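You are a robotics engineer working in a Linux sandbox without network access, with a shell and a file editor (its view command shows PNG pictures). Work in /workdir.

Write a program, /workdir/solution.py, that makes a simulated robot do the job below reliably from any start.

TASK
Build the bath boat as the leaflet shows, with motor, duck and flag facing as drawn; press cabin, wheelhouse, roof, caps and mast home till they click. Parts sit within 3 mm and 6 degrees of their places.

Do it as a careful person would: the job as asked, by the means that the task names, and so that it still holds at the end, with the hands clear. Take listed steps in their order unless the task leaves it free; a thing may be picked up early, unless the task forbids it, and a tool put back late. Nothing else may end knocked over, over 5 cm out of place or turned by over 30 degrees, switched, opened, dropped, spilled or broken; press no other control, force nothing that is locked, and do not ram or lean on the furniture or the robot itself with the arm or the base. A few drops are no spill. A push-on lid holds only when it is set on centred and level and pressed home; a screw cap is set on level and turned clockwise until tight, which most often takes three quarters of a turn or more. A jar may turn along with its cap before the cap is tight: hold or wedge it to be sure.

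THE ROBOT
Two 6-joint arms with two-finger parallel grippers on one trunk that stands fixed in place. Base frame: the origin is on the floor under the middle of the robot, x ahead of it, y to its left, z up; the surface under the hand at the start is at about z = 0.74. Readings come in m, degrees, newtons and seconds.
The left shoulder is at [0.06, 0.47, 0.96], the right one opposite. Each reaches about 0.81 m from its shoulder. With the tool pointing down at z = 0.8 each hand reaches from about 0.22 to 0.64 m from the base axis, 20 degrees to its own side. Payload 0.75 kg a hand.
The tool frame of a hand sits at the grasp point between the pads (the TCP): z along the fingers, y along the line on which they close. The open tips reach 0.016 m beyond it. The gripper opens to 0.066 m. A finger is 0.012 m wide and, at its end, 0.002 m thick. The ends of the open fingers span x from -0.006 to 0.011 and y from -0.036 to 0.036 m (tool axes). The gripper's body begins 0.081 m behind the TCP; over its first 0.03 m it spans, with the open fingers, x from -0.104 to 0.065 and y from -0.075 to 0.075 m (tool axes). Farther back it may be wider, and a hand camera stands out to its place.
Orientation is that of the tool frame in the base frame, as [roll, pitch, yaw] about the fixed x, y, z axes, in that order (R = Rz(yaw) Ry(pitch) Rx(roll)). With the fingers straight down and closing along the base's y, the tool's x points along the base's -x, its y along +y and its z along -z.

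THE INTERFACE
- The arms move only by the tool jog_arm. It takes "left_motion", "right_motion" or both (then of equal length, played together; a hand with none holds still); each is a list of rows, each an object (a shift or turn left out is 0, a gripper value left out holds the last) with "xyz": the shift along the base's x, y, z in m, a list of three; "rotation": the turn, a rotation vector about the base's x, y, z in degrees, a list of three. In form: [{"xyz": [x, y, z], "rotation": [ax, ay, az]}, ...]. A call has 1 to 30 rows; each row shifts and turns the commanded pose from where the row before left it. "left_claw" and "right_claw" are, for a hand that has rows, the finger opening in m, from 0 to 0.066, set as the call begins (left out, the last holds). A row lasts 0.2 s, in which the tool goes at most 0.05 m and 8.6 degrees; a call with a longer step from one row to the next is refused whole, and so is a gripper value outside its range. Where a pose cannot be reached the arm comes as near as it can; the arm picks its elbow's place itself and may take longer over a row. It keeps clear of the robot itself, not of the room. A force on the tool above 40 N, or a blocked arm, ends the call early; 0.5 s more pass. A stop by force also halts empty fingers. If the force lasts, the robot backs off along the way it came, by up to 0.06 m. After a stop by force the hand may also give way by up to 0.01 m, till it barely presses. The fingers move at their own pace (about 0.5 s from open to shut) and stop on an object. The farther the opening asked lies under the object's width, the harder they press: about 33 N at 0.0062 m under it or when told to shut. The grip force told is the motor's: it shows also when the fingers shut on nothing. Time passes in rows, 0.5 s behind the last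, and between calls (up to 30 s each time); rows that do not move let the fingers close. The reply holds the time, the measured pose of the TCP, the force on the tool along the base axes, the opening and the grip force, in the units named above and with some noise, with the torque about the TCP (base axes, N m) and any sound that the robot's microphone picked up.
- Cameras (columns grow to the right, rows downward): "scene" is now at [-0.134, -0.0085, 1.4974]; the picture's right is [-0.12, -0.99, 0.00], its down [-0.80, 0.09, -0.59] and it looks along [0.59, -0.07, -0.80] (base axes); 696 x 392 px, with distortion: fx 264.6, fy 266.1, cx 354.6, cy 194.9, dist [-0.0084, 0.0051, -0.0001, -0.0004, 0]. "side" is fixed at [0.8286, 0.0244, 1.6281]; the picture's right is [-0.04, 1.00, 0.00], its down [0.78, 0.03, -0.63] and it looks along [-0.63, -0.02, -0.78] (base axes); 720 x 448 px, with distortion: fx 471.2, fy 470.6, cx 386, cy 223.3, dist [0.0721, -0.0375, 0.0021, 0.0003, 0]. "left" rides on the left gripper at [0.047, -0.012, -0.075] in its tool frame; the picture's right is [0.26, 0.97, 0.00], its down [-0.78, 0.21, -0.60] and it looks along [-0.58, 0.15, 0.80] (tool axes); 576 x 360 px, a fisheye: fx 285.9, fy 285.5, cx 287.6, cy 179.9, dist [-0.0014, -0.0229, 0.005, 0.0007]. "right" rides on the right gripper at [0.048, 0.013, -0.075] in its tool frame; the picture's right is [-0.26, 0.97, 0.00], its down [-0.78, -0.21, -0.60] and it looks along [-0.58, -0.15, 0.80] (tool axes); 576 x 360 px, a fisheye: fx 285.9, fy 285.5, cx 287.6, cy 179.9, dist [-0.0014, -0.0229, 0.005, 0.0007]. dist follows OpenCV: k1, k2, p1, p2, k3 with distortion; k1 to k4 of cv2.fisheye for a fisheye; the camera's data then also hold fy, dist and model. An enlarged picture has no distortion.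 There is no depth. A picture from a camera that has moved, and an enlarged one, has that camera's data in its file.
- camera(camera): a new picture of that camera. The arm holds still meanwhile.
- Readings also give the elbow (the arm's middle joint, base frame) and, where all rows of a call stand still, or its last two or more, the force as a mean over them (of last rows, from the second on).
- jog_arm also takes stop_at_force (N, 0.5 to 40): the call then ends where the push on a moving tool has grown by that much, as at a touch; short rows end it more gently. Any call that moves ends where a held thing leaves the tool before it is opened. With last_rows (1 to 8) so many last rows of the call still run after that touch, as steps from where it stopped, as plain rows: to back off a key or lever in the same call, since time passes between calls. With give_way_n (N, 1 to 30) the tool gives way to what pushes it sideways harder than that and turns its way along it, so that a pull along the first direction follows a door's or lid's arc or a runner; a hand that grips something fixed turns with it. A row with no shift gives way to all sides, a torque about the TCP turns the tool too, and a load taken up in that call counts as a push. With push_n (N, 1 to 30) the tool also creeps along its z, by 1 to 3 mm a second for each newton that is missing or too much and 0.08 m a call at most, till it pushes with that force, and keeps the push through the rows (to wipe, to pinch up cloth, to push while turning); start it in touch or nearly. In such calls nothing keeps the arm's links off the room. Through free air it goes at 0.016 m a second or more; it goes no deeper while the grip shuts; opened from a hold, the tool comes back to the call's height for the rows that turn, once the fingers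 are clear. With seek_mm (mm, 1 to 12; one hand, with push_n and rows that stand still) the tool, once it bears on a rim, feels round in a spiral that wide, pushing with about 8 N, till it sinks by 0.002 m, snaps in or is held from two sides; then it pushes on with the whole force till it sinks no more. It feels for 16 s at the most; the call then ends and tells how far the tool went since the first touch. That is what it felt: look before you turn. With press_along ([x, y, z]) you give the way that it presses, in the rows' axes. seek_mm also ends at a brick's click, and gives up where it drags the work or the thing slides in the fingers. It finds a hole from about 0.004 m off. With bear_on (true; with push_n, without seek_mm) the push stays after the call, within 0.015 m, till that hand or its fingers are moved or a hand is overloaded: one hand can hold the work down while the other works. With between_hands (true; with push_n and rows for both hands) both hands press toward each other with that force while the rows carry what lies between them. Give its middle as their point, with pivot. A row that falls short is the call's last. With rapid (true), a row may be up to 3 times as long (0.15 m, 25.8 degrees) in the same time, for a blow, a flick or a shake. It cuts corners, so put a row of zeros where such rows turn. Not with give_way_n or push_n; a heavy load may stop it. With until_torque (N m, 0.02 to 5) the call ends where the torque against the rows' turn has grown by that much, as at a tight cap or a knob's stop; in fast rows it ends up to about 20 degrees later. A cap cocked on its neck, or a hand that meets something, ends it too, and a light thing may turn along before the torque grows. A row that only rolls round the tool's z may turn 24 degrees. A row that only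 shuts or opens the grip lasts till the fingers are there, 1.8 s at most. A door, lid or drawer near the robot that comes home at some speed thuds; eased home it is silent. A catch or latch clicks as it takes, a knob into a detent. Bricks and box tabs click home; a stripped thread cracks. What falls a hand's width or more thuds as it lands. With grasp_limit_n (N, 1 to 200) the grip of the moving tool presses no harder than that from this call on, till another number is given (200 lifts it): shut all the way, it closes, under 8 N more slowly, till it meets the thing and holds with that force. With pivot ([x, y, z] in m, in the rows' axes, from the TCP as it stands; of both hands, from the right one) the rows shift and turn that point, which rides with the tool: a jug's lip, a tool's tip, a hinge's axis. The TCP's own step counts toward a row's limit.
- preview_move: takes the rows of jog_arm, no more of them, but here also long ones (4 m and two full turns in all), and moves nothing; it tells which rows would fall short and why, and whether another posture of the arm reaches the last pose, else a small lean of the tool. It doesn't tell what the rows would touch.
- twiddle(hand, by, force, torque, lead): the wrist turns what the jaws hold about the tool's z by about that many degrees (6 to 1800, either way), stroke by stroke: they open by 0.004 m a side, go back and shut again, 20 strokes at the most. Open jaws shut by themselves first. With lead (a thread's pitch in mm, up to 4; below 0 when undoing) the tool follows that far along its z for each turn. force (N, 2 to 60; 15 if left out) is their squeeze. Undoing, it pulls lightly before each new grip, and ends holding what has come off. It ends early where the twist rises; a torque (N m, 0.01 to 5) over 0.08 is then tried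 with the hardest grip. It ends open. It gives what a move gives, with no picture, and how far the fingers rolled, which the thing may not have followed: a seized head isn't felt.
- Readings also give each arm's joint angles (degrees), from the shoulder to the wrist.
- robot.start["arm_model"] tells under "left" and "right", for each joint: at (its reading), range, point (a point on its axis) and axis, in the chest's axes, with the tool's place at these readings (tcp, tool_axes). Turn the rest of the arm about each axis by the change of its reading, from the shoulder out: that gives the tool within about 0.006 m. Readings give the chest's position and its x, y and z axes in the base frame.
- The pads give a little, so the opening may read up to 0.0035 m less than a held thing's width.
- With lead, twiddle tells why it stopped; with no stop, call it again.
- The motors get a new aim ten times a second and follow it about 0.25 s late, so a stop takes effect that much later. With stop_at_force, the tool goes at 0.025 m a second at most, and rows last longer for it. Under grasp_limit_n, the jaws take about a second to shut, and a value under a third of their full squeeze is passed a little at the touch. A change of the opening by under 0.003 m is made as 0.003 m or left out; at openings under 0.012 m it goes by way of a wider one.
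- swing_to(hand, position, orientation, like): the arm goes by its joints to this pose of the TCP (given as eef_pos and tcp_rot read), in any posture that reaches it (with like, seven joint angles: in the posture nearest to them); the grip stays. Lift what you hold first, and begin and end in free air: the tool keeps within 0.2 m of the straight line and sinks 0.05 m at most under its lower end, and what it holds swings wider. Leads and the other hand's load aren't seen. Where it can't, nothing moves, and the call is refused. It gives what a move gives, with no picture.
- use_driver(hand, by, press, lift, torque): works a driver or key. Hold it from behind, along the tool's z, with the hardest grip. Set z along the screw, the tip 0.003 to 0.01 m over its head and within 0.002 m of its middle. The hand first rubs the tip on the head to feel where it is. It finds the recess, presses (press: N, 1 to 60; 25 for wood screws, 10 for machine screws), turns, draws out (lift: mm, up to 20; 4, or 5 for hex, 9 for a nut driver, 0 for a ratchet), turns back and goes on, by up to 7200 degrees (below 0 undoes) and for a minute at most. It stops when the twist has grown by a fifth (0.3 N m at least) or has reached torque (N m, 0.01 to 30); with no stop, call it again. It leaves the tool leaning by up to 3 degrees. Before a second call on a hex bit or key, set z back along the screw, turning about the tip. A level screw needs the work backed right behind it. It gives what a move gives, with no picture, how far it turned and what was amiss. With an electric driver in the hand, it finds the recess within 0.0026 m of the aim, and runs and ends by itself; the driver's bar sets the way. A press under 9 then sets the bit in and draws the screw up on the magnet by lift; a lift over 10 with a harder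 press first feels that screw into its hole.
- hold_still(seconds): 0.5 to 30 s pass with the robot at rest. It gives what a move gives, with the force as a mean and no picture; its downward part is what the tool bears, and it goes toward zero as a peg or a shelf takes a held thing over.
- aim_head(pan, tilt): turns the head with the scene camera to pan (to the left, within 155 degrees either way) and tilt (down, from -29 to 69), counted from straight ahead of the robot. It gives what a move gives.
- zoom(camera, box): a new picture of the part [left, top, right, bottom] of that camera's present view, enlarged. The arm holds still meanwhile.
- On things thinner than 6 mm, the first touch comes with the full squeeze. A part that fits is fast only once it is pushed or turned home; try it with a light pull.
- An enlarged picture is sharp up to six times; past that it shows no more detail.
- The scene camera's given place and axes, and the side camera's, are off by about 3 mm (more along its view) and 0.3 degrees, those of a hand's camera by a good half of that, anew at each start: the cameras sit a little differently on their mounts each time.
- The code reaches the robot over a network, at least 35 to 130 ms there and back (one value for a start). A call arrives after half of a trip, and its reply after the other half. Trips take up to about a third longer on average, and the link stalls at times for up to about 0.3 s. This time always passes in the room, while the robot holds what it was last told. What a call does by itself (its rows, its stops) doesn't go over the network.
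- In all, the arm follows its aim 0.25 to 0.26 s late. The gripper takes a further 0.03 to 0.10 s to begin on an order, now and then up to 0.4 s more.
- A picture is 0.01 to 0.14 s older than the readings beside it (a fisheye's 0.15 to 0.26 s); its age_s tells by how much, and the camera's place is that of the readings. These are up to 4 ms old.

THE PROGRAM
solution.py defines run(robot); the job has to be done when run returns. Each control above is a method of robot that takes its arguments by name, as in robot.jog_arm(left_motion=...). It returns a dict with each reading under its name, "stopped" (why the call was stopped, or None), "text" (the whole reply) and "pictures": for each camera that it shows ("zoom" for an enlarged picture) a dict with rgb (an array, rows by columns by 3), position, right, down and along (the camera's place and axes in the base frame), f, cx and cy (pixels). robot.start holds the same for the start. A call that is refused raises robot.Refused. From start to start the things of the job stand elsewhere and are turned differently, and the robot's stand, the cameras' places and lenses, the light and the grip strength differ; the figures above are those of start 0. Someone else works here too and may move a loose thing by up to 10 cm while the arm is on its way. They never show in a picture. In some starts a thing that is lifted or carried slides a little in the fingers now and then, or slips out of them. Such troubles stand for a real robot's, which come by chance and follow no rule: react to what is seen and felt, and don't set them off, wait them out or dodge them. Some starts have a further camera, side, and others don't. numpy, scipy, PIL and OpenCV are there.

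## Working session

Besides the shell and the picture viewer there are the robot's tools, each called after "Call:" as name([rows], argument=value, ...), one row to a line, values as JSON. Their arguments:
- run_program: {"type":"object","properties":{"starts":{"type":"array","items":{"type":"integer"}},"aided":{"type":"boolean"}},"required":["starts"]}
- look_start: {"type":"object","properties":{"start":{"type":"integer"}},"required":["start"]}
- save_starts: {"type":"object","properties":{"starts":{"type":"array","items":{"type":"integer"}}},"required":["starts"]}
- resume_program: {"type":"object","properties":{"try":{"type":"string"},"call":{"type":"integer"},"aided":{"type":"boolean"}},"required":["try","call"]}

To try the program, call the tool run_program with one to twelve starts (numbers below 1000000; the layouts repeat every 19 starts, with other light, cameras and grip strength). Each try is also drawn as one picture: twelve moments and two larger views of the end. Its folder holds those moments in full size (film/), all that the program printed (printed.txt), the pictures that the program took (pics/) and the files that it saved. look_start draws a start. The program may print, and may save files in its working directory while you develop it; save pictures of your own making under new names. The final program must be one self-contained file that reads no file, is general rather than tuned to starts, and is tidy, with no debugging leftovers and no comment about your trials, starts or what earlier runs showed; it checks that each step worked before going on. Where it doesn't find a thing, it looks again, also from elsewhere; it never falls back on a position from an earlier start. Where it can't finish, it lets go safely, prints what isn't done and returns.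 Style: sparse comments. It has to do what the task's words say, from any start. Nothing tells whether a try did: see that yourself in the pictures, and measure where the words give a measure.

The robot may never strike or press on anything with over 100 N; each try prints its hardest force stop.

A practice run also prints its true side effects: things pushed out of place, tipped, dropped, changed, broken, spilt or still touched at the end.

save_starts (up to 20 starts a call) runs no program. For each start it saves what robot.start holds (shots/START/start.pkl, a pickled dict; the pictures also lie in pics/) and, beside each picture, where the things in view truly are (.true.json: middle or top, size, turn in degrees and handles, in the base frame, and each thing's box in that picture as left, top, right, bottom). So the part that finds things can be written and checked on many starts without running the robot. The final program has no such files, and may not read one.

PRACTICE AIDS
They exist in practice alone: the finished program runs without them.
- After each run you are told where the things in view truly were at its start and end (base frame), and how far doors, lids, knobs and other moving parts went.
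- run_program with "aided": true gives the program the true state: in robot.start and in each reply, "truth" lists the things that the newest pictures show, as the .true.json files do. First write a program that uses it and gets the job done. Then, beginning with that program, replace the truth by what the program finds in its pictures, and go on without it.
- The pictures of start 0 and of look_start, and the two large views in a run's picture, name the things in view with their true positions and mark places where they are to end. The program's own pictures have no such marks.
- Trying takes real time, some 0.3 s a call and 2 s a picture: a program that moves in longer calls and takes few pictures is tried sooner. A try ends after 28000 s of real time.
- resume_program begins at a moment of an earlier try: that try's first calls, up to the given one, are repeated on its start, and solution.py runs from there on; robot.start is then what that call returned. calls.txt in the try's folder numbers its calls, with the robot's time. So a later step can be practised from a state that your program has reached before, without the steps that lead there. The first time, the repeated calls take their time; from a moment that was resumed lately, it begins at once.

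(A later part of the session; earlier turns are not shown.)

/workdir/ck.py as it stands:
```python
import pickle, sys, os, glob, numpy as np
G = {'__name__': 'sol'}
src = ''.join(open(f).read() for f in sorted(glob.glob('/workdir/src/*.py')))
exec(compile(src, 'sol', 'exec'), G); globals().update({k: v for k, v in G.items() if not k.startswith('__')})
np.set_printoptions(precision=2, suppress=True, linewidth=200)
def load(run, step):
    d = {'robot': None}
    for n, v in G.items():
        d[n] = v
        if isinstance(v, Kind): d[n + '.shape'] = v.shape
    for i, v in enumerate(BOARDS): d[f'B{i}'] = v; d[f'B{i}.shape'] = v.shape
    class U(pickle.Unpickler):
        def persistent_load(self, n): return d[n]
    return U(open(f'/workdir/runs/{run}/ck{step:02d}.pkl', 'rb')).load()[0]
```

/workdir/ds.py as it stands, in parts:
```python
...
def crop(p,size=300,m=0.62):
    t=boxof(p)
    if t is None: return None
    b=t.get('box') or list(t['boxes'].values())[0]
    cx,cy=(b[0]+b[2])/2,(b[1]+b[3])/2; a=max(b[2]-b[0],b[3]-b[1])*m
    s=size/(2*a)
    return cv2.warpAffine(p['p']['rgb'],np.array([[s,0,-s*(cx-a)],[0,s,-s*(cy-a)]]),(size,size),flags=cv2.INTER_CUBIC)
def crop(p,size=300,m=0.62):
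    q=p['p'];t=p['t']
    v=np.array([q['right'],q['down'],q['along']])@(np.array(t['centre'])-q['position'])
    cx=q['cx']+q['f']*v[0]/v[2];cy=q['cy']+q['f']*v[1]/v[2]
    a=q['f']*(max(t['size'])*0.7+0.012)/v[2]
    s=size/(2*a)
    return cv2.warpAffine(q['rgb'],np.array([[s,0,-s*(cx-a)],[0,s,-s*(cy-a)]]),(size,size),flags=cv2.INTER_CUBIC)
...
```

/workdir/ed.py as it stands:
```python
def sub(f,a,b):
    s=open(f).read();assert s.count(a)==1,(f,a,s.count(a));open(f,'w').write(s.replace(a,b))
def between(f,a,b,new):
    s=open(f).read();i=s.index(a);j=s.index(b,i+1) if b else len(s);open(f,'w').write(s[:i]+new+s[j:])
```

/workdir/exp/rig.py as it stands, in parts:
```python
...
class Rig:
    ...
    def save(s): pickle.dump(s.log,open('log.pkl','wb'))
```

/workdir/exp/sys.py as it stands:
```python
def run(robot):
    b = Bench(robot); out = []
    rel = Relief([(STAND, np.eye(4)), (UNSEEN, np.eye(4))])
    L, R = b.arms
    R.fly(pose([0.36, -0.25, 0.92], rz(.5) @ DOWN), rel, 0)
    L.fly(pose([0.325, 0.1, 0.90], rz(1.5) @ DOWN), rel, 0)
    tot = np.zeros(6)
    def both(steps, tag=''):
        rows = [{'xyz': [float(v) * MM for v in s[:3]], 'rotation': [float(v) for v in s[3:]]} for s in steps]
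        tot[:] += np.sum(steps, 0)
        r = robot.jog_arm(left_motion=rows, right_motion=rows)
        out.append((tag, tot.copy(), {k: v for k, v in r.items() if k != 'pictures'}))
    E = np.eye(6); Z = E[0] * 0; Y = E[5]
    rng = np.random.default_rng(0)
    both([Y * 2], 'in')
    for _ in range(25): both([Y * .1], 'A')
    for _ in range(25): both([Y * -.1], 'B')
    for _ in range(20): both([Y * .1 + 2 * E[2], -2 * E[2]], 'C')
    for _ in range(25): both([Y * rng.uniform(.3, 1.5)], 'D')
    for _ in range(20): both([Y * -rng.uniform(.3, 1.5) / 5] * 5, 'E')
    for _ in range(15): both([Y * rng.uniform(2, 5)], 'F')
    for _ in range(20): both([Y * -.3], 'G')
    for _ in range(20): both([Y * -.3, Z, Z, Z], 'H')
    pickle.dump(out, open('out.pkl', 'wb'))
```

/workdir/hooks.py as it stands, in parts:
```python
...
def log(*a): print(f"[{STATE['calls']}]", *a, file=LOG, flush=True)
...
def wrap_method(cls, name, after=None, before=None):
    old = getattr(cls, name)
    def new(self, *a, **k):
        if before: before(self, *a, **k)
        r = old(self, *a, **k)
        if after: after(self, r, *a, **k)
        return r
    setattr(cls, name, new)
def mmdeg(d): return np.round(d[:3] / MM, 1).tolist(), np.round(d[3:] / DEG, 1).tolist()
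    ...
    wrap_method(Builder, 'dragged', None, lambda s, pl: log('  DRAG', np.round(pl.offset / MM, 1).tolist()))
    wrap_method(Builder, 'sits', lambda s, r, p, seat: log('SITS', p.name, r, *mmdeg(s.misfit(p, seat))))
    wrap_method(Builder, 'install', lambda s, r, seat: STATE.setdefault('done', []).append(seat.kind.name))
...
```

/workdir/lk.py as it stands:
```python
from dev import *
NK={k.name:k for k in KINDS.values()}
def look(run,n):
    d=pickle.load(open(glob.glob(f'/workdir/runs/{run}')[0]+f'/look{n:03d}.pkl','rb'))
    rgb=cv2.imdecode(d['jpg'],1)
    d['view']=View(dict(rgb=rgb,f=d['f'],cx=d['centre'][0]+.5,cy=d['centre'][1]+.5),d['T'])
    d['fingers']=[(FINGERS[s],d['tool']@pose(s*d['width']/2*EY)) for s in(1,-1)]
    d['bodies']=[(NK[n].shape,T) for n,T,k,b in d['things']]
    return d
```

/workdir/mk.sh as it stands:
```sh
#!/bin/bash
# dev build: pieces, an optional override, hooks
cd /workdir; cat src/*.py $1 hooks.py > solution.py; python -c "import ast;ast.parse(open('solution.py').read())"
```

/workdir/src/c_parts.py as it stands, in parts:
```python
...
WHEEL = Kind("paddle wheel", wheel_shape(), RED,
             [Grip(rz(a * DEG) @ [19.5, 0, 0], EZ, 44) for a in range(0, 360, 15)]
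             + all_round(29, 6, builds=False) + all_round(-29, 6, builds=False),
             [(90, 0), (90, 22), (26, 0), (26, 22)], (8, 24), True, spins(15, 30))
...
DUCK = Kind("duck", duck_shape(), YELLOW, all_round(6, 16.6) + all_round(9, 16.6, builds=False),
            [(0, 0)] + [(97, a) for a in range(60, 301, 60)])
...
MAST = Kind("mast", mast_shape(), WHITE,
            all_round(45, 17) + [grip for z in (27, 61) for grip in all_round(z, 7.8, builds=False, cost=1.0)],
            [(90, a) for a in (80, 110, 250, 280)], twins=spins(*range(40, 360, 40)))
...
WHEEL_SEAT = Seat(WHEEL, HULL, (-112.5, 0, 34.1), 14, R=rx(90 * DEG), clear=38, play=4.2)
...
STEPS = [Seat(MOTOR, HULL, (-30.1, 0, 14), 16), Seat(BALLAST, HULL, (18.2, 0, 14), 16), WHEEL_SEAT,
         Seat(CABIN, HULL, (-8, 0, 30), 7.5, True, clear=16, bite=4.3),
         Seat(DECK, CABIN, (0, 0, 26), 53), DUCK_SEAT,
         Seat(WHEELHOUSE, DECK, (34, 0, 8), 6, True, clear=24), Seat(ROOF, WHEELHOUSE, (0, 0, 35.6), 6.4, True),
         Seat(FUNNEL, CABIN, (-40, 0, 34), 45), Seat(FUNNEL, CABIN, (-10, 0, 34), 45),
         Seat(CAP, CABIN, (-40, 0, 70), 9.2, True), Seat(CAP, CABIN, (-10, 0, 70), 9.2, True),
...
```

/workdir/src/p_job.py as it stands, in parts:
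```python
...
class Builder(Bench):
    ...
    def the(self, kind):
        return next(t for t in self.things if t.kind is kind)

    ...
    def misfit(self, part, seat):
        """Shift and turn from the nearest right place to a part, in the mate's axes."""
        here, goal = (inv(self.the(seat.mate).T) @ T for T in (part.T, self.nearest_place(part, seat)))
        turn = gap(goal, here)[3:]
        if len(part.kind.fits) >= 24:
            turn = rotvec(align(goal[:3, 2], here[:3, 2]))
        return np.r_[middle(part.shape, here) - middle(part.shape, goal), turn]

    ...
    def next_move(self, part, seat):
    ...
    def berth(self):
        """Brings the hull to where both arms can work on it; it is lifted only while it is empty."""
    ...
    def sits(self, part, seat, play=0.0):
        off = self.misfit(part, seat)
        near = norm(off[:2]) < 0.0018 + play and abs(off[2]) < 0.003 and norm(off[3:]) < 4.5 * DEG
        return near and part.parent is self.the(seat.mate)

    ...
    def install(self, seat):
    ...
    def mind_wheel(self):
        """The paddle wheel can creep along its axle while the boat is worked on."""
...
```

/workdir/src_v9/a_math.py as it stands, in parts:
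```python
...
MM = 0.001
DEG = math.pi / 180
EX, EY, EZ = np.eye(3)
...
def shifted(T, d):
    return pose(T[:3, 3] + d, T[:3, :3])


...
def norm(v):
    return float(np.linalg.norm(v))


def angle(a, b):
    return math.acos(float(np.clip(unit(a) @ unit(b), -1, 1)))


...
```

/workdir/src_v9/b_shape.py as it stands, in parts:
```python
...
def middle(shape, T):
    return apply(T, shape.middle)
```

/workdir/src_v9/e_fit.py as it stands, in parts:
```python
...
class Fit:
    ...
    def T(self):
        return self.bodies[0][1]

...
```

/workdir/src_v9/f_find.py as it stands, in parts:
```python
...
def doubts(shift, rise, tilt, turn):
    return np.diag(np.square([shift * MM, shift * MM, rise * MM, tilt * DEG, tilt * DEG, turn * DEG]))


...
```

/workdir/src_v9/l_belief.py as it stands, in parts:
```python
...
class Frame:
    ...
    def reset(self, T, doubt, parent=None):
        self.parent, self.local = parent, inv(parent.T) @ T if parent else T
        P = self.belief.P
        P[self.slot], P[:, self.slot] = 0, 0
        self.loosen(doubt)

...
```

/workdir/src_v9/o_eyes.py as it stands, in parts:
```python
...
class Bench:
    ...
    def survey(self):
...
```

View /workdir/t.png

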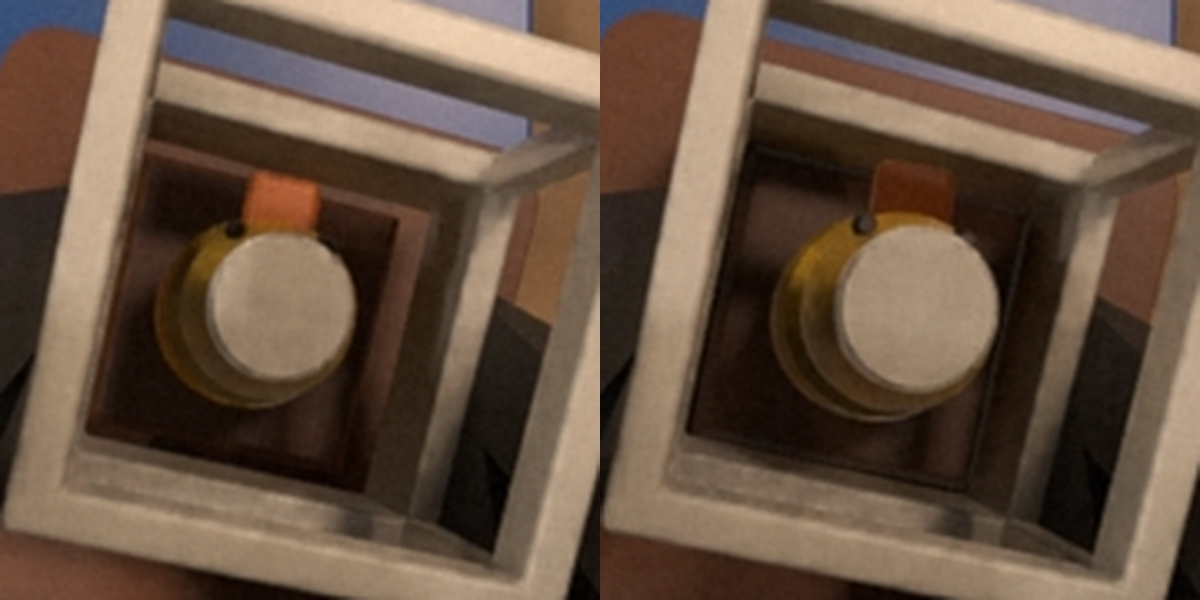

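```bash
cd /workdir/runs/036_start82/pics && python3 - <<'E'
from PIL import Image
M=Image.new('RGB',(1350,900))
for k,(n,c) in enumerate(((488,(287,240)),(497,(290,240)),(505,(290,240)),(527,(283,240)),(530,(290,235)),(533,(295,230)))):
    M.paste(Image.open(f'{n}_zoom.png').convert('RGB').crop((c[0]-75,c[1]-75,c[0]+75,c[1]+75)).resize((450,450),Image.LANCZOS),(450*(k%3),450*(k//3)))
M.save('/workdir/t.png')
E
cd /workdir; cat duck3.py duck4.py; cat d34.txt | cut -c1-420
```

```text
from lk import *
import sys,re,dev; dev.DUCK_TURNS=spins(*range(-20,21,2))
for run in sorted(sum((glob.glob(f'runs/{r}_start*') for r in sys.argv[1:]),[])):
    run=run[5:]; out=[]
    if not os.path.exists(f'runs/{run}/log.txt'): continue
    L=open(f'runs/{run}/log.txt').read()
    steps=[(int(c),n) for n,c in re.findall(r'STEP \d+ (.*?) call (\d+)',L)]
    last=None
    for f in sorted(glob.glob(f'runs/{run}/look*.pkl')):
        n=int(f[-7:-4]); d0=pickle.load(open(f,'rb')); names=[t[0] for t in d0['things']]; i=names.index('duck')
        T=d0['things'][i][1]
        if T[2,3]<0.8 or d0['held']==i: continue
        step=[s for c,s in steps if c<d0['call']][-1]
        if step in('funnel','cap'): continue
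        d=look(run,n); view=d['view']; dist=norm(T[:3,3]-view.T[:3,3])
        if dist>0.17: continue
        others=in_line(view,(DUCK.shape,T),[b for k,b in enumerate(d['bodies']) if k!=i and d['things'][k][2]]+d['fingers'])
        if visible_share(view,[(DUCK.shape,T)],others)<0.25: continue
        fit=Fit(view,[(DUCK.shape,T)],doubts(0.5,0.3,1,0.01),others,6)
        ev=beak_evidence(view,fit.T,others)
        k=ev.argmax()
        if ev[k]<0.12: continue
        w=np.exp((ev-ev[k])/0.02); a=w@np.arange(-20,21,2)/w.sum()
        yaw=(heading(T)-heading(d['things'][0][1]))/DEG+a; yaw=(yaw+180)%360-180
        tag=step[0]
        if d['held'] and step=='wheelhouse':
            h=(d['things'][d['held']][1][2,3]-T[2,3])/MM+6; tag=f'w{h:.0f}'
        elif step=='wheelhouse': tag='W'
        if tag in 'lm' and tag==last: out[-1]+=f',{yaw:.0f}'
        else: out.append(f'{tag}:{yaw:.0f}')
        last=tag
    print(run,' '.join(out),flush=True)
from lk import *
import sys,re
ims=[]
for run in sorted(sum((glob.glob(f'runs/{r}_start*') for r in sys.argv[1:]),[])):
    run=run[5:]
    for f in sorted(glob.glob(f'runs/{run}/look*.pkl')):
        n=int(f[-7:-4]); d0=pickle.load(open(f,'rb')); names=[t[0] for t in d0['things']]; i=names.index('duck')
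        if d0['held']!=names.index('wheelhouse'): continue
        deck=d0['things'][1][1]; off=(inv(deck@STEPS[6].local)@d0['things'][d0['held']][1])[:3,3]
        if norm(off)>0.004: continue
        d=look(run,n); view=d['view']; T=deck@STEPS[5].local
        others=in_line(view,(DUCK.shape,T),[b for k,b in enumerate(d['bodies']) if k!=i and d['things'][k][2]]+d['fingers'])
        fit=Fit(view,[(DUCK.shape,T)],doubts(0.7,0.3,1,0.01),others,6)
        ev=beak_evidence(view,fit.T,others); k=ev.argmax(); eye=apply(inv(T),view.T[:3,3])
        print(run,n,f'eye az {np.degrees(np.arctan2(eye[1],eye[0])):.0f} el {np.degrees(np.arctan2(eye[2]-.018,norm(eye[:2]))):.0f} fit {fit.edges:.2f} best {(k*5+180)%360-180} {ev.max():.2f}',np.round(ev[[-3,-2,-1,0,1,2,3]],2))
        dist=norm(eye); uv=view.project(apply(T,[3,0,16]*np.array(MM)))[0]; r=int(18*MM*view.f/dist)
        o=Drawing(view,[(DUCK.shape,fit.T)]+others,1,200).outline(150)
        S=180/(2*r); M=np.array([[S,0,90-uv[0]*S],[0,S,90-uv[1]*S]])
        im=cv2.warpAffine(np.ascontiguousarray(view.rgb),M,(180,180),flags=cv2.INTER_CUBIC)
        for p in view.project(o.P)[0]: cv2.circle(im,tuple(((p*S+M[:,2])*16).astype(int)),8,(0,255,255),-1,cv2.LINE_AA,4)
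        ims.append(label(im,run[:3]+run[-3:]))
mont(ims[:40],'t.png',8)
031_start20 
031_start22 
031_start48 
034_start67 d:1 w38:1 w21:0 w11:0 w1:2 W:1 r:-0 l:0,1,1 m:5,4,-0,-1,-1,-1
034_start68 d:0 w37:1 w21:0 w10:1 w1:2 W:-1 l:-1,-1,-2,-2 m:5,1,3,-2,-2
034_start69 d:2 l:-0,-0,-1,-0 m:0,1,-1,-2,-2,-2,0,-1,-1,-1
034_start70 d:0 w12:0 r:-0 m:6,0
034_start71 d:1 w36:1 w21:2 w10:2 w1:-6 W:-8 l:-6,-5,-4,-6 m:-8,-8,-11,-7,-6
034_start72 d:-1 l:0,-1,-0,-0 m:-2,0,-2,-0,-1,0,0,-0
034_start73 
034_start74 d:2 w33:1 w21:1 w10:2 w1:2 W:0 l:-2,-1,-1,-1 m:3,4,4,-3,-3,-2
034_start75 d:-0 w36:-0 w16:1 w11:-0 w1:0 W:-0 l:-2,-2,-3 m:0,-4,-1,-4,-4
034_start76 d:0 w36:1 w19:1 w10:1 w1:2 W:1 l:-0,-0,0 m:0,0,-0,-2,-1
034_start77 d:0 w31:1 w21:1 w10:-1 w1:0 W:1 r:-1 l:-1,-1,0,-1 m:2,0,2,-2,-1
034_start78 d:-4 w20:-3 w11:-3 l:-4,-5,-5,-5 m:3,1,4,-4,-4,-4,-4,-4,-4
```

View /workdir/t.png

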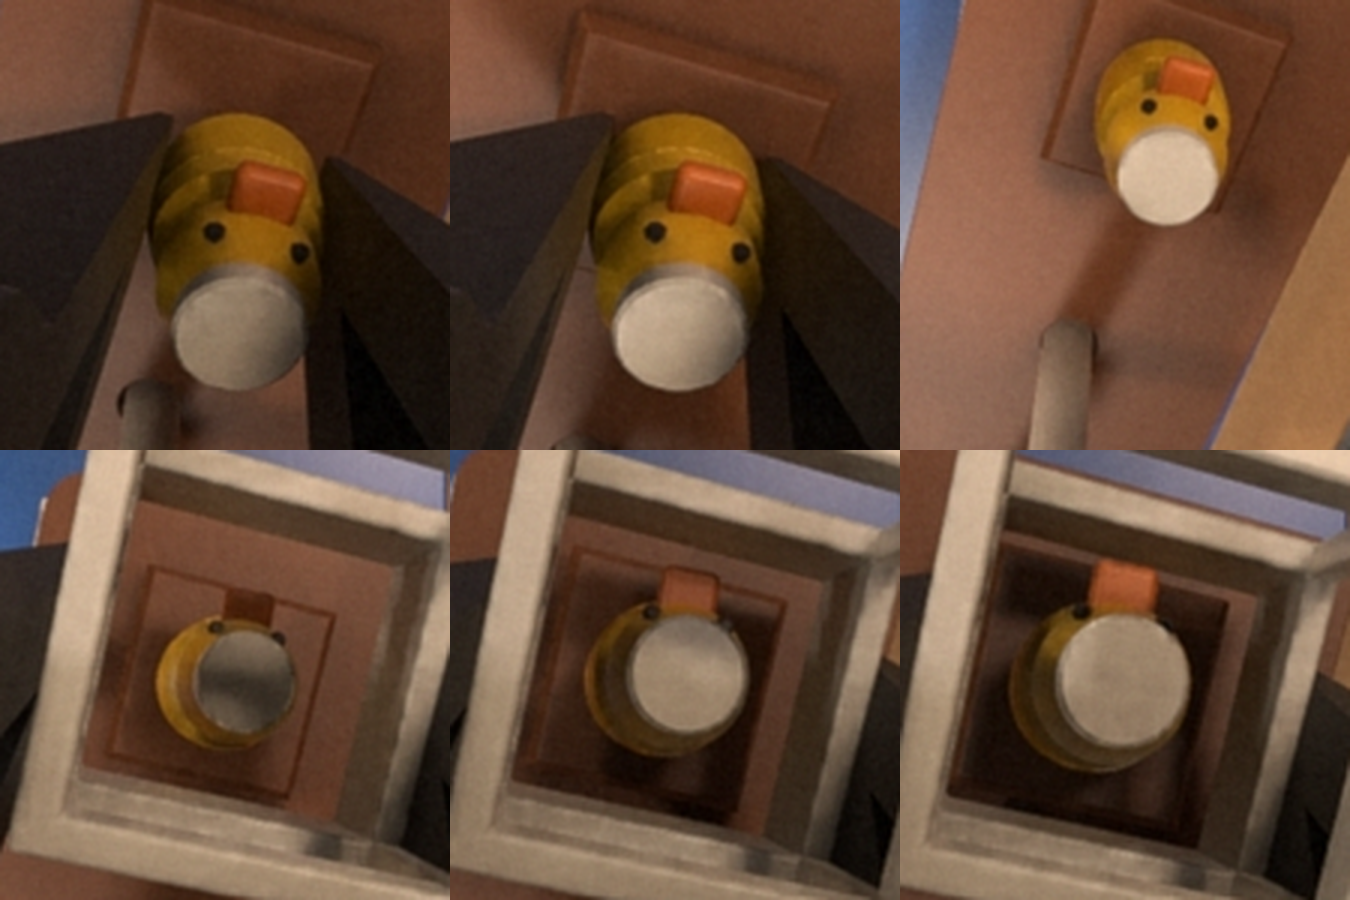

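```bash
cd /workdir && python3 - <<'E'
from ed import *
f='src/p_job.py'
sub(f,'''        off = self.misfit(part, seat)
        near = norm(off[:2]) < 0.0018 + play and abs(off[2]) < 0.003 and norm(off[3:]) < 4.5 * DEG
''','''        off, askew = self.misfit(part, seat), 3.3 if part.kind is DUCK else 4.5
        near = norm(off[:2]) < 0.0018 + play and abs(off[2]) < 0.003 and norm(off[3:]) < askew * DEG
''')
E
cat > exp/creep.py <<'E'
def build(self):
    self.survey(); self.caution = 0; self.berth()
    for seat in STEPS:
        if seat is WHEEL_SEAT:
            good = seat.local; sign = 1 if int(self.hull.middle[0] * 1e5) % 2 else -1
            log('FORCED wheel', sign)
            seat.local = shifted(good, sign * 0.003 * EY)
            self.install(seat); seat.local = good
            wheel = self.the(WHEEL); wheel.local = shifted(wheel.local, -sign * 0.003 * EY)
        else:
            self.install(seat)
    log('MIND wheel')
    self.mind_wheel()
    log('MIND wheel done', *mmdeg(self.misfit(self.the(WHEEL), WHEEL_SEAT)))
Builder.build=build
def more():
    wrap_method(Builder, 'revisit', lambda s, r, t: log('REVISIT', t.name, t.sure, *mmdeg(s.misfit(s.the(WHEEL), WHEEL_SEAT))))
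    wrap_method(Builder, 'slide', None, lambda s, pl: log('SLIDE', np.round(pl.offset / MM, 1).tolist()))
MORE_HOOKS = [more]
E
./mk.sh exp/creep.py
```

```text
(no output)
```

Call:
run_program(starts=[82,83,85,78,90,72])

```text
start 82: the program ran to its end; ended at 181 s after 92 calls; force stops 0; side effects: none; picture: runs/037_start82/film.png
truly, at the start (base frame, m): toy boat hull middle [0.406, 0.029, 0.763], turned 105.0 degrees; ballast weight middle [0.462, 0.299, 0.763], turned -173.0 degrees; clockwork motor middle [0.525, 0.245, 0.756], turned 2.0 degrees; paddle wheel middle [0.452, 0.406, 0.775], turned -97.0 degrees; upper deck middle [0.281, 0.4, 0.759], turned -97.0 degrees; duck captain middle [0.354, 0.299, 0.761], turned -156.0 degrees; boat funnel middle [0.377, -0.35, 0.766], turned 126.0 degrees; boat funnel middle [0.296, -0.181, 0.766], turned -175.0 degrees; toy life ring middle [0.432, -0.355, 0.753], turned 101.0 degrees; boat cabin middle [0.37, 0.389, 0.787], turned -97.0 degrees; wheelhouse middle [0.296, 0.277, 0.765], turned -138.0 degrees; wheelhouse roof middle [0.388, -0.179, 0.755], turned 154.0 degrees; funnel cap middle [0.362, -0.408, 0.754], turned -63.0 degrees; funnel cap middle [0.292, -0.374, 0.754], turned -90.0 degrees; flag mast middle [0.49, -0.399, 0.754], turned -100.0 degrees; boat parts board middle [0.37, 0.344, 0.747], turned -97.0 degrees
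truly, at the end (base frame, m): toy boat hull middle [0.285, 0.001, 0.763], turned -90.0 degrees; ballast weight middle [0.462, 0.299, 0.763], turned -173.0 degrees; clockwork motor middle [0.525, 0.245, 0.756], turned 2.0 degrees; paddle wheel middle [0.452, 0.406, 0.775], turned -97.0 degrees; upper deck middle [0.281, 0.4, 0.759], turned -97.0 degrees; duck captain middle [0.354, 0.299, 0.761], turned -156.0 degrees; boat funnel middle [0.377, -0.35, 0.766], turned 126.0 degrees; boat funnel middle [0.296, -0.181, 0.766], turned -175.0 degrees; toy life ring middle [0.432, -0.355, 0.753], turned 101.0 degrees; boat cabin middle [0.37, 0.389, 0.787], turned -97.0 degrees; wheelhouse middle [0.296, 0.277, 0.765], turned -138.0 degrees; wheelhouse roof middle [0.388, -0.179, 0.755], turned 154.0 degrees; funnel cap middle [0.362, -0.408, 0.754], turned -63.0 degrees; funnel cap middle [0.292, -0.374, 0.754], turned -90.0 degrees; flag mast middle [0.49, -0.399, 0.754], turned -100.0 degrees; boat trim board middle [0.38, -0.285, 0.752], turned -90.0 degrees
 seat)):
       ~~~~~~~~~~~~^^^^^^^^^^^^
  File "solution.py", line 2586, in advance
    move = None if self.hold and part.doubted else self.next_move(part, seat)
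                                                   ~~~~~~~~~~~~~~^^^^^^^^^^^^
  File "solution.py", line 2718, in new
    r = old(self, *a, **k)
  File "solution.py", line 2189, in next_move
    relief, stays, best = self.relief(part), self.sits(part, seat, seat.play), None
                                             ~~~~~~~~~^^^^^^^^^^^^^^^^^^^^^^^
  File "solution.py", line 2719, in new
    if after: after(self, r, *a, **k)
              ~~~~~^^^^^^^^^^^^^^^^^^
TypeError: <lambda>() takes 4 positional arguments but 5 were given

done 0 calls 92 looks 15 real 230s cpu 35s

start 83: the program ran to its end; ended at 170 s after 88 calls; force stops 0; side effects: none; picture: runs/037_start83/film.png
truly, at the start (base frame, m): toy boat hull middle [0.373, 0.024, 0.763], turned -85.0 degrees; ballast weight middle [0.413, 0.235, 0.763], turned 163.0 degrees; clockwork motor middle [0.259, 0.169, 0.752], turned 165.0 degrees; paddle wheel middle [0.417, 0.379, 0.775], turned 19.0 degrees; upper deck middle [0.217, 0.372, 0.759], turned -94.0 degrees; duck captain middle [0.27, 0.243, 0.761], turned -67.0 degrees; boat funnel middle [0.366, -0.202, 0.766], turned 39.0 degrees; boat funnel middle [0.432, -0.234, 0.766], turned -59.0 degrees; toy life ring middle [0.271, -0.18, 0.753], turned 178.0 degrees; boat cabin middle [0.307, 0.366, 0.787], turned -94.0 degrees; wheelhouse middle [0.321, 0.221, 0.765], turned -106.0 degrees; wheelhouse roof middle [0.335, -0.331, 0.755], turned -122.0 degrees; funnel cap middle [0.423, -0.358, 0.754], turned 18.0 degrees; funnel cap middle [0.411, -0.304, 0.754], turned 172.0 degrees; flag mast middle [0.29, -0.401, 0.746], turned -80.0 degrees; boat parts board middle [0.309, 0.321, 0.747], turned -94.0 degrees
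truly, at the end (base frame, m): toy boat hull middle [0.331, -0.003, 0.763], turned -45.0 degrees; ballast weight middle [0.413, 0.235, 0.763], turned 163.0 degrees; clockwork motor middle [0.259, 0.169, 0.752], turned 165.0 degrees; paddle wheel middle [0.417, 0.379, 0.775], turned 19.0 degrees; upper deck middle [0.217, 0.372, 0.759], turned -94.0 degrees; duck captain middle [0.27, 0.243, 0.761], turned -67.0 degrees; boat funnel middle [0.366, -0.202, 0.766], turned 39.0 degrees; boat funnel middle [0.432, -0.234, 0.766], turned -59.0 degrees; toy life ring middle [0.271, -0.18, 0.753], turned 178.0 degrees; boat cabin middle [0.307, 0.366, 0.787], turned -94.0 degrees; wheelhouse middle [0.321, 0.221, 0.765], turned -106.0 degrees; wheelhouse roof middle [0.335, -0.331, 0.755], turned -122.0 degrees; funnel cap middle [0.423, -0.358, 0.754], turned 18.0 degrees; funnel cap middle [0.411, -0.304, 0.754], turned 172.0 degrees; flag mast middle [0.29, -0.401, 0.746], turned -80.0 degrees; boat trim board middle [0.31, -0.253, 0.752], turned -92.0 degrees
 seat)):
       ~~~~~~~~~~~~^^^^^^^^^^^^
  File "solution.py", line 2586, in advance
    move = None if self.hold and part.doubted else self.next_move(part, seat)
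                                                   ~~~~~~~~~~~~~~^^^^^^^^^^^^
  File "solution.py", line 2718, in new
    r = old(self, *a, **k)
  File "solution.py", line 2189, in next_move
    relief, stays, best = self.relief(part), self.sits(part, seat, seat.play), None
                                             ~~~~~~~~~^^^^^^^^^^^^^^^^^^^^^^^
  File "solution.py", line 2719, in new
    if after: after(self, r, *a, **k)
              ~~~~~^^^^^^^^^^^^^^^^^^
TypeError: <lambda>() takes 4 positional arguments but 5 were given

done 0 calls 88 looks 15 real 224s cpu 36s

start 85: the program ran to its end; ended at 169 s after 92 calls; force stops 0; side effects: none; picture: runs/037_start85/film.png
truly, at the start (base frame, m): toy boat hull middle [0.415, -0.034, 0.763], turned -9.0 degrees; ballast weight middle [0.37, 0.127, 0.763], turned 122.0 degrees; clockwork motor middle [0.524, 0.216, 0.752], turned 81.0 degrees; paddle wheel middle [0.465, 0.289, 0.775], turned -98.0 degrees; upper deck middle [0.266, 0.256, 0.759], turned -86.0 degrees; duck captain middle [0.255, 0.363, 0.749], turned 155.0 degrees; boat funnel middle [0.345, -0.166, 0.758], turned -5.0 degrees; boat funnel middle [0.457, -0.536, 0.751], turned 1.0 degrees; toy life ring middle [0.416, -0.306, 0.753], turned -171.0 degrees; boat cabin middle [0.356, 0.262, 0.787], turned -86.0 degrees; wheelhouse middle [0.319, 0.098, 0.765], turned -149.0 degrees; wheelhouse roof middle [0.386, -0.473, 0.755], turned -52.0 degrees; funnel cap middle [0.47, -0.262, 0.754], turned -40.0 degrees; funnel cap middle [0.334, -0.383, 0.754], turned -7.0 degrees; flag mast middle [0.462, -0.439, 0.754], turned 92.0 degrees; boat parts board middle [0.364, 0.217, 0.747], turned -86.0 degrees
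truly, at the end (base frame, m): toy boat hull middle [0.315, -0.051, 0.763], turned -120.0 degrees; ballast weight middle [0.37, 0.127, 0.763], turned 122.0 degrees; clockwork motor middle [0.524, 0.216, 0.752], turned 81.0 degrees; paddle wheel middle [0.465, 0.289, 0.775], turned -98.0 degrees; upper deck middle [0.266, 0.256, 0.759], turned -86.0 degrees; duck captain middle [0.255, 0.363, 0.749], turned 155.0 degrees; boat funnel middle [0.345, -0.166, 0.758], turned -5.0 degrees; boat funnel middle [0.457, -0.536, 0.751], turned 1.0 degrees; toy life ring middle [0.416, -0.306, 0.753], turned -171.0 degrees; boat cabin middle [0.356, 0.262, 0.787], turned -86.0 degrees; wheelhouse middle [0.319, 0.098, 0.765], turned -149.0 degrees; wheelhouse roof middle [0.386, -0.473, 0.755], turned -52.0 degrees; funnel cap middle [0.47, -0.262, 0.754], turned -40.0 degrees; funnel cap middle [0.334, -0.383, 0.754], turned -7.0 degrees; flag mast middle [0.462, -0.439, 0.754], turned 92.0 degrees; boat parts board middle [0.364, 0.217, 0.747], turned -86.0 degrees
 seat)):
       ~~~~~~~~~~~~^^^^^^^^^^^^
  File "solution.py", line 2586, in advance
    move = None if self.hold and part.doubted else self.next_move(part, seat)
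                                                   ~~~~~~~~~~~~~~^^^^^^^^^^^^
  File "solution.py", line 2718, in new
    r = old(self, *a, **k)
  File "solution.py", line 2189, in next_move
    relief, stays, best = self.relief(part), self.sits(part, seat, seat.play), None
                                             ~~~~~~~~~^^^^^^^^^^^^^^^^^^^^^^^
  File "solution.py", line 2719, in new
    if after: after(self, r, *a, **k)
              ~~~~~^^^^^^^^^^^^^^^^^^
TypeError: <lambda>() takes 4 positional arguments but 5 were given

done 0 calls 92 looks 15 real 228s cpu 39s

start 78: the program ran to its end; ended at 162 s after 83 calls; force stops 0; side effects: none; picture: runs/037_start78/film.png
truly, at the start (base frame, m): toy boat hull middle [0.435, -0.126, 0.763], turned 162.0 degrees; ballast weight middle [0.464, 0.109, 0.763], turned -50.0 degrees; clockwork motor middle [0.5, 0.354, 0.761], turned 138.0 degrees; paddle wheel middle [0.362, 0.223, 0.775], turned -175.0 degrees; upper deck middle [0.265, 0.265, 0.759], turned -87.0 degrees; duck captain middle [0.414, 0.236, 0.761], turned 103.0 degrees; boat funnel middle [0.47, -0.484, 0.766], turned 63.0 degrees; boat funnel middle [0.441, -0.347, 0.766], turned 78.0 degrees; toy life ring middle [0.313, -0.368, 0.753], turned -164.0 degrees; boat cabin middle [0.341, 0.354, 0.776], turned -93.0 degrees; wheelhouse middle [0.343, 0.134, 0.765], turned 25.0 degrees; wheelhouse roof middle [0.321, -0.305, 0.755], turned -72.0 degrees; funnel cap middle [0.341, -0.451, 0.754], turned -139.0 degrees; funnel cap middle [0.406, -0.401, 0.754], turned 112.0 degrees; flag mast middle [0.413, -0.484, 0.751], turned -24.0 degrees; boat trim board middle [0.364, -0.381, 0.752], turned -93.0 degrees
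truly, at the end (base frame, m): toy boat hull middle [0.327, -0.009, 0.763], turned -150.0 degrees; ballast weight middle [0.464, 0.109, 0.763], turned -50.0 degrees; clockwork motor middle [0.5, 0.354, 0.761], turned 138.0 degrees; paddle wheel middle [0.362, 0.223, 0.775], turned -175.0 degrees; upper deck middle [0.265, 0.265, 0.759], turned -87.0 degrees; duck captain middle [0.414, 0.236, 0.761], turned 103.0 degrees; boat funnel middle [0.47, -0.484, 0.766], turned 63.0 degrees; boat funnel middle [0.441, -0.347, 0.766], turned 78.0 degrees; toy life ring middle [0.313, -0.368, 0.753], turned -164.0 degrees; boat cabin middle [0.341, 0.354, 0.776], turned -93.0 degrees; wheelhouse middle [0.343, 0.134, 0.765], turned 25.0 degrees; wheelhouse roof middle [0.321, -0.305, 0.755], turned -72.0 degrees; funnel cap middle [0.341, -0.451, 0.754], turned -139.0 degrees; funnel cap middle [0.406, -0.401, 0.754], turned 112.0 degrees; flag mast middle [0.413, -0.484, 0.751], turned -24.0 degrees; boat parts board middle [0.363, 0.226, 0.747], turned -87.0 degrees
 seat)):
       ~~~~~~~~~~~~^^^^^^^^^^^^
  File "solution.py", line 2586, in advance
    move = None if self.hold and part.doubted else self.next_move(part, seat)
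                                                   ~~~~~~~~~~~~~~^^^^^^^^^^^^
  File "solution.py", line 2718, in new
    r = old(self, *a, **k)
  File "solution.py", line 2189, in next_move
    relief, stays, best = self.relief(part), self.sits(part, seat, seat.play), None
                                             ~~~~~~~~~^^^^^^^^^^^^^^^^^^^^^^^
  File "solution.py", line 2719, in new
    if after: after(self, r, *a, **k)
              ~~~~~^^^^^^^^^^^^^^^^^^
TypeError: <lambda>() takes 4 positional arguments but 5 were given

done 0 calls 83 looks 14 real 210s cpu 40s

start 90: the program ran to its end; ended at 168 s after 88 calls; force stops 0; side effects: none; picture: runs/037_start90/film.png
truly, at the start (base frame, m): toy boat hull middle [0.407, -0.09, 0.763], turned 78.0 degrees; ballast weight middle [0.436, 0.375, 0.751], turned 2.0 degrees; clockwork motor middle [0.467, 0.266, 0.763], turned -89.0 degrees; paddle wheel middle [0.391, 0.115, 0.775], turned -2.0 degrees; upper deck middle [0.228, 0.257, 0.759], turned -89.0 degrees; duck captain middle [0.281, 0.157, 0.761], turned 89.0 degrees; boat funnel middle [0.352, -0.263, 0.766], turned 60.0 degrees; boat funnel middle [0.449, -0.497, 0.766], turned 45.0 degrees; toy life ring middle [0.328, -0.512, 0.752], turned 28.0 degrees; boat cabin middle [0.318, 0.259, 0.787], turned -89.0 degrees; wheelhouse middle [0.325, 0.093, 0.765], turned -57.0 degrees; wheelhouse roof middle [0.264, -0.322, 0.755], turned -67.0 degrees; funnel cap middle [0.377, -0.308, 0.754], turned -172.0 degrees; funnel cap middle [0.405, -0.261, 0.754], turned 6.0 degrees; flag mast middle [0.457, -0.354, 0.751], turned 164.0 degrees; boat parts board middle [0.324, 0.214, 0.747], turned -89.0 degrees
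truly, at the end (base frame, m): toy boat hull middle [0.335, -0.016, 0.763], turned -16.0 degrees; ballast weight middle [0.436, 0.375, 0.751], turned 2.0 degrees; clockwork motor middle [0.467, 0.266, 0.763], turned -89.0 degrees; paddle wheel middle [0.391, 0.115, 0.775], turned -2.0 degrees; upper deck middle [0.228, 0.257, 0.759], turned -89.0 degrees; duck captain middle [0.281, 0.157, 0.761], turned 89.0 degrees; boat funnel middle [0.352, -0.263, 0.766], turned 60.0 degrees; boat funnel middle [0.449, -0.497, 0.766], turned 45.0 degrees; toy life ring middle [0.328, -0.512, 0.752], turned 28.0 degrees; boat cabin middle [0.318, 0.259, 0.787], turned -89.0 degrees; wheelhouse middle [0.325, 0.093, 0.765], turned -57.0 degrees; wheelhouse roof middle [0.264, -0.322, 0.755], turned -67.0 degrees; funnel cap middle [0.377, -0.308, 0.754], turned -172.0 degrees; funnel cap middle [0.405, -0.261, 0.754], turned 6.0 degrees; flag mast middle [0.457, -0.354, 0.751], turned 164.0 degrees; boat parts board middle [0.324, 0.214, 0.747], turned -89.0 degrees
 seat)):
       ~~~~~~~~~~~~^^^^^^^^^^^^
  File "solution.py", line 2586, in advance
    move = None if self.hold and part.doubted else self.next_move(part, seat)
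                                                   ~~~~~~~~~~~~~~^^^^^^^^^^^^
  File "solution.py", line 2718, in new
    r = old(self, *a, **k)
  File "solution.py", line 2189, in next_move
    relief, stays, best = self.relief(part), self.sits(part, seat, seat.play), None
                                             ~~~~~~~~~^^^^^^^^^^^^^^^^^^^^^^^
  File "solution.py", line 2719, in new
    if after: after(self, r, *a, **k)
              ~~~~~^^^^^^^^^^^^^^^^^^
TypeError: <lambda>() takes 4 positional arguments but 5 were given

done 0 calls 88 looks 15 real 214s cpu 42s

start 72: the program ran to its end; ended at 178 s after 86 calls; force stops 0; side effects: none; picture: runs/037_start72/film.png
truly, at the start (base frame, m): toy boat hull middle [0.339, 0.019, 0.763], turned 158.0 degrees; ballast weight middle [0.377, 0.249, 0.763], turned -20.0 degrees; clockwork motor middle [0.482, 0.231, 0.752], turned -137.0 degrees; paddle wheel middle [0.402, 0.439, 0.775], turned -93.0 degrees; upper deck middle [0.231, 0.423, 0.759], turned -93.0 degrees; duck captain middle [0.477, 0.335, 0.749], turned -57.0 degrees; boat funnel middle [0.491, -0.22, 0.751], turned 105.0 degrees; boat funnel middle [0.352, -0.13, 0.766], turned 127.0 degrees; toy life ring middle [0.39, -0.204, 0.753], turned 127.0 degrees; boat cabin middle [0.321, 0.418, 0.787], turned -93.0 degrees; wheelhouse middle [0.269, 0.259, 0.765], turned -156.0 degrees; wheelhouse roof middle [0.265, -0.327, 0.755], turned 93.0 degrees; funnel cap middle [0.341, -0.359, 0.751], turned 66.0 degrees; funnel cap middle [0.308, -0.176, 0.754], turned -70.0 degrees; flag mast middle [0.237, -0.158, 0.754], turned -2.0 degrees; boat parts board middle [0.323, 0.372, 0.747], turned -93.0 degrees
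truly, at the end (base frame, m): toy boat hull middle [0.332, 0.021, 0.763], turned -29.0 degrees; ballast weight middle [0.377, 0.249, 0.763], turned -20.0 degrees; clockwork motor middle [0.482, 0.231, 0.752], turned -137.0 degrees; paddle wheel middle [0.402, 0.439, 0.775], turned -93.0 degrees; upper deck middle [0.231, 0.423, 0.759], turned -93.0 degrees; duck captain middle [0.477, 0.335, 0.749], turned -57.0 degrees; boat funnel middle [0.491, -0.22, 0.751], turned 105.0 degrees; boat funnel middle [0.352, -0.13, 0.766], turned 127.0 degrees; toy life ring middle [0.39, -0.204, 0.753], turned 127.0 degrees; boat cabin middle [0.321, 0.418, 0.787], turned -93.0 degrees; wheelhouse middle [0.269, 0.259, 0.765], turned -156.0 degrees; wheelhouse roof middle [0.265, -0.327, 0.755], turned 93.0 degrees; funnel cap middle [0.341, -0.359, 0.751], turned 66.0 degrees; funnel cap middle [0.308, -0.176, 0.754], turned -70.0 degrees; flag mast middle [0.237, -0.158, 0.754], turned -2.0 degrees; boat trim board middle [0.324, -0.227, 0.752], turned -82.0 degrees
 seat)):
       ~~~~~~~~~~~~^^^^^^^^^^^^
  File "solution.py", line 2586, in advance
    move = None if self.hold and part.doubted else self.next_move(part, seat)
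                                                   ~~~~~~~~~~~~~~^^^^^^^^^^^^
  File "solution.py", line 2718, in new
    r = old(self, *a, **k)
  File "solution.py", line 2189, in next_move
    relief, stays, best = self.relief(part), self.sits(part, seat, seat.play), None
                                             ~~~~~~~~~^^^^^^^^^^^^^^^^^^^^^^^
  File "solution.py", line 2719, in new
    if after: after(self, r, *a, **k)
              ~~~~~^^^^^^^^^^^^^^^^^^
TypeError: <lambda>() takes 4 positional arguments but 5 were given

done 0 calls 86 looks 15 real 226s cpu 38s
```

```bash
cd /workdir && python3 - <<'E'
from ed import *
sub('hooks.py',"lambda s, r, p, seat: log('SITS'","lambda s, r, p, seat, play=0: log('SITS'")
E
./mk.sh exp/creep.py && export OMP_NUM_THREADS=1 && cat > t.py <<'E'
from ck import *
for run in ('034_start67','034_start69','034_start71','034_start72','034_start78','034_start75'):
    b=load(run,13); w=b.the(WHEEL); m=b.the(MAST)
    m.reset(b.hull.T@STEPS[-1].local,doubts(1,1,1,1),b.hull); m.built=True
    w.local=shifted(w.local,0.003*EY); w.built=False; b.shunned=[]
    mv=b.next_move(w,WHEEL_SEAT)
    print(run,b.misfit(w,WHEEL_SEAT)*1e3,b.sits(w,WHEEL_SEAT),b.sits(w,WHEEL_SEAT,WHEEL_SEAT.play),mv and (mv.arm.name,mv.final,round(mv.cost,1),round(angle((w.T@mv.grasp)[:3,2],-EZ)/DEG),mv.opening))
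E
python3 t.py
```

```text
034_start67 [ 0.04  2.55  0.17  4.97 -0.    0.59] False True ('left', True, np.float64(0.5), 0, np.float64(0.054))
034_start69 [ 0.3   3.4  -0.   -3.54 -0.   -2.53] False True ('left', True, np.float64(0.5), 7, np.float64(0.054))
034_start71 [-0.71  2.14  0.32 19.85  0.    4.08] False True ('left', True, np.float64(0.5), 1, np.float64(0.054))
034_start72 [-0.38  3.77  0.27 -8.33 -0.   -2.86] False True ('left', True, np.float64(0.5), 4, np.float64(0.054))
034_start78 [-0.09  1.6   1.05 -4.53  0.   -7.26] True True ('left', True, np.float64(0.8), 6, np.float64(0.054))
034_start75 [ 0.08  3.64  0.16 -0.8  -0.   -0.83] False True ('left', True, np.float64(0.5), 4, np.float64(0.054))
```

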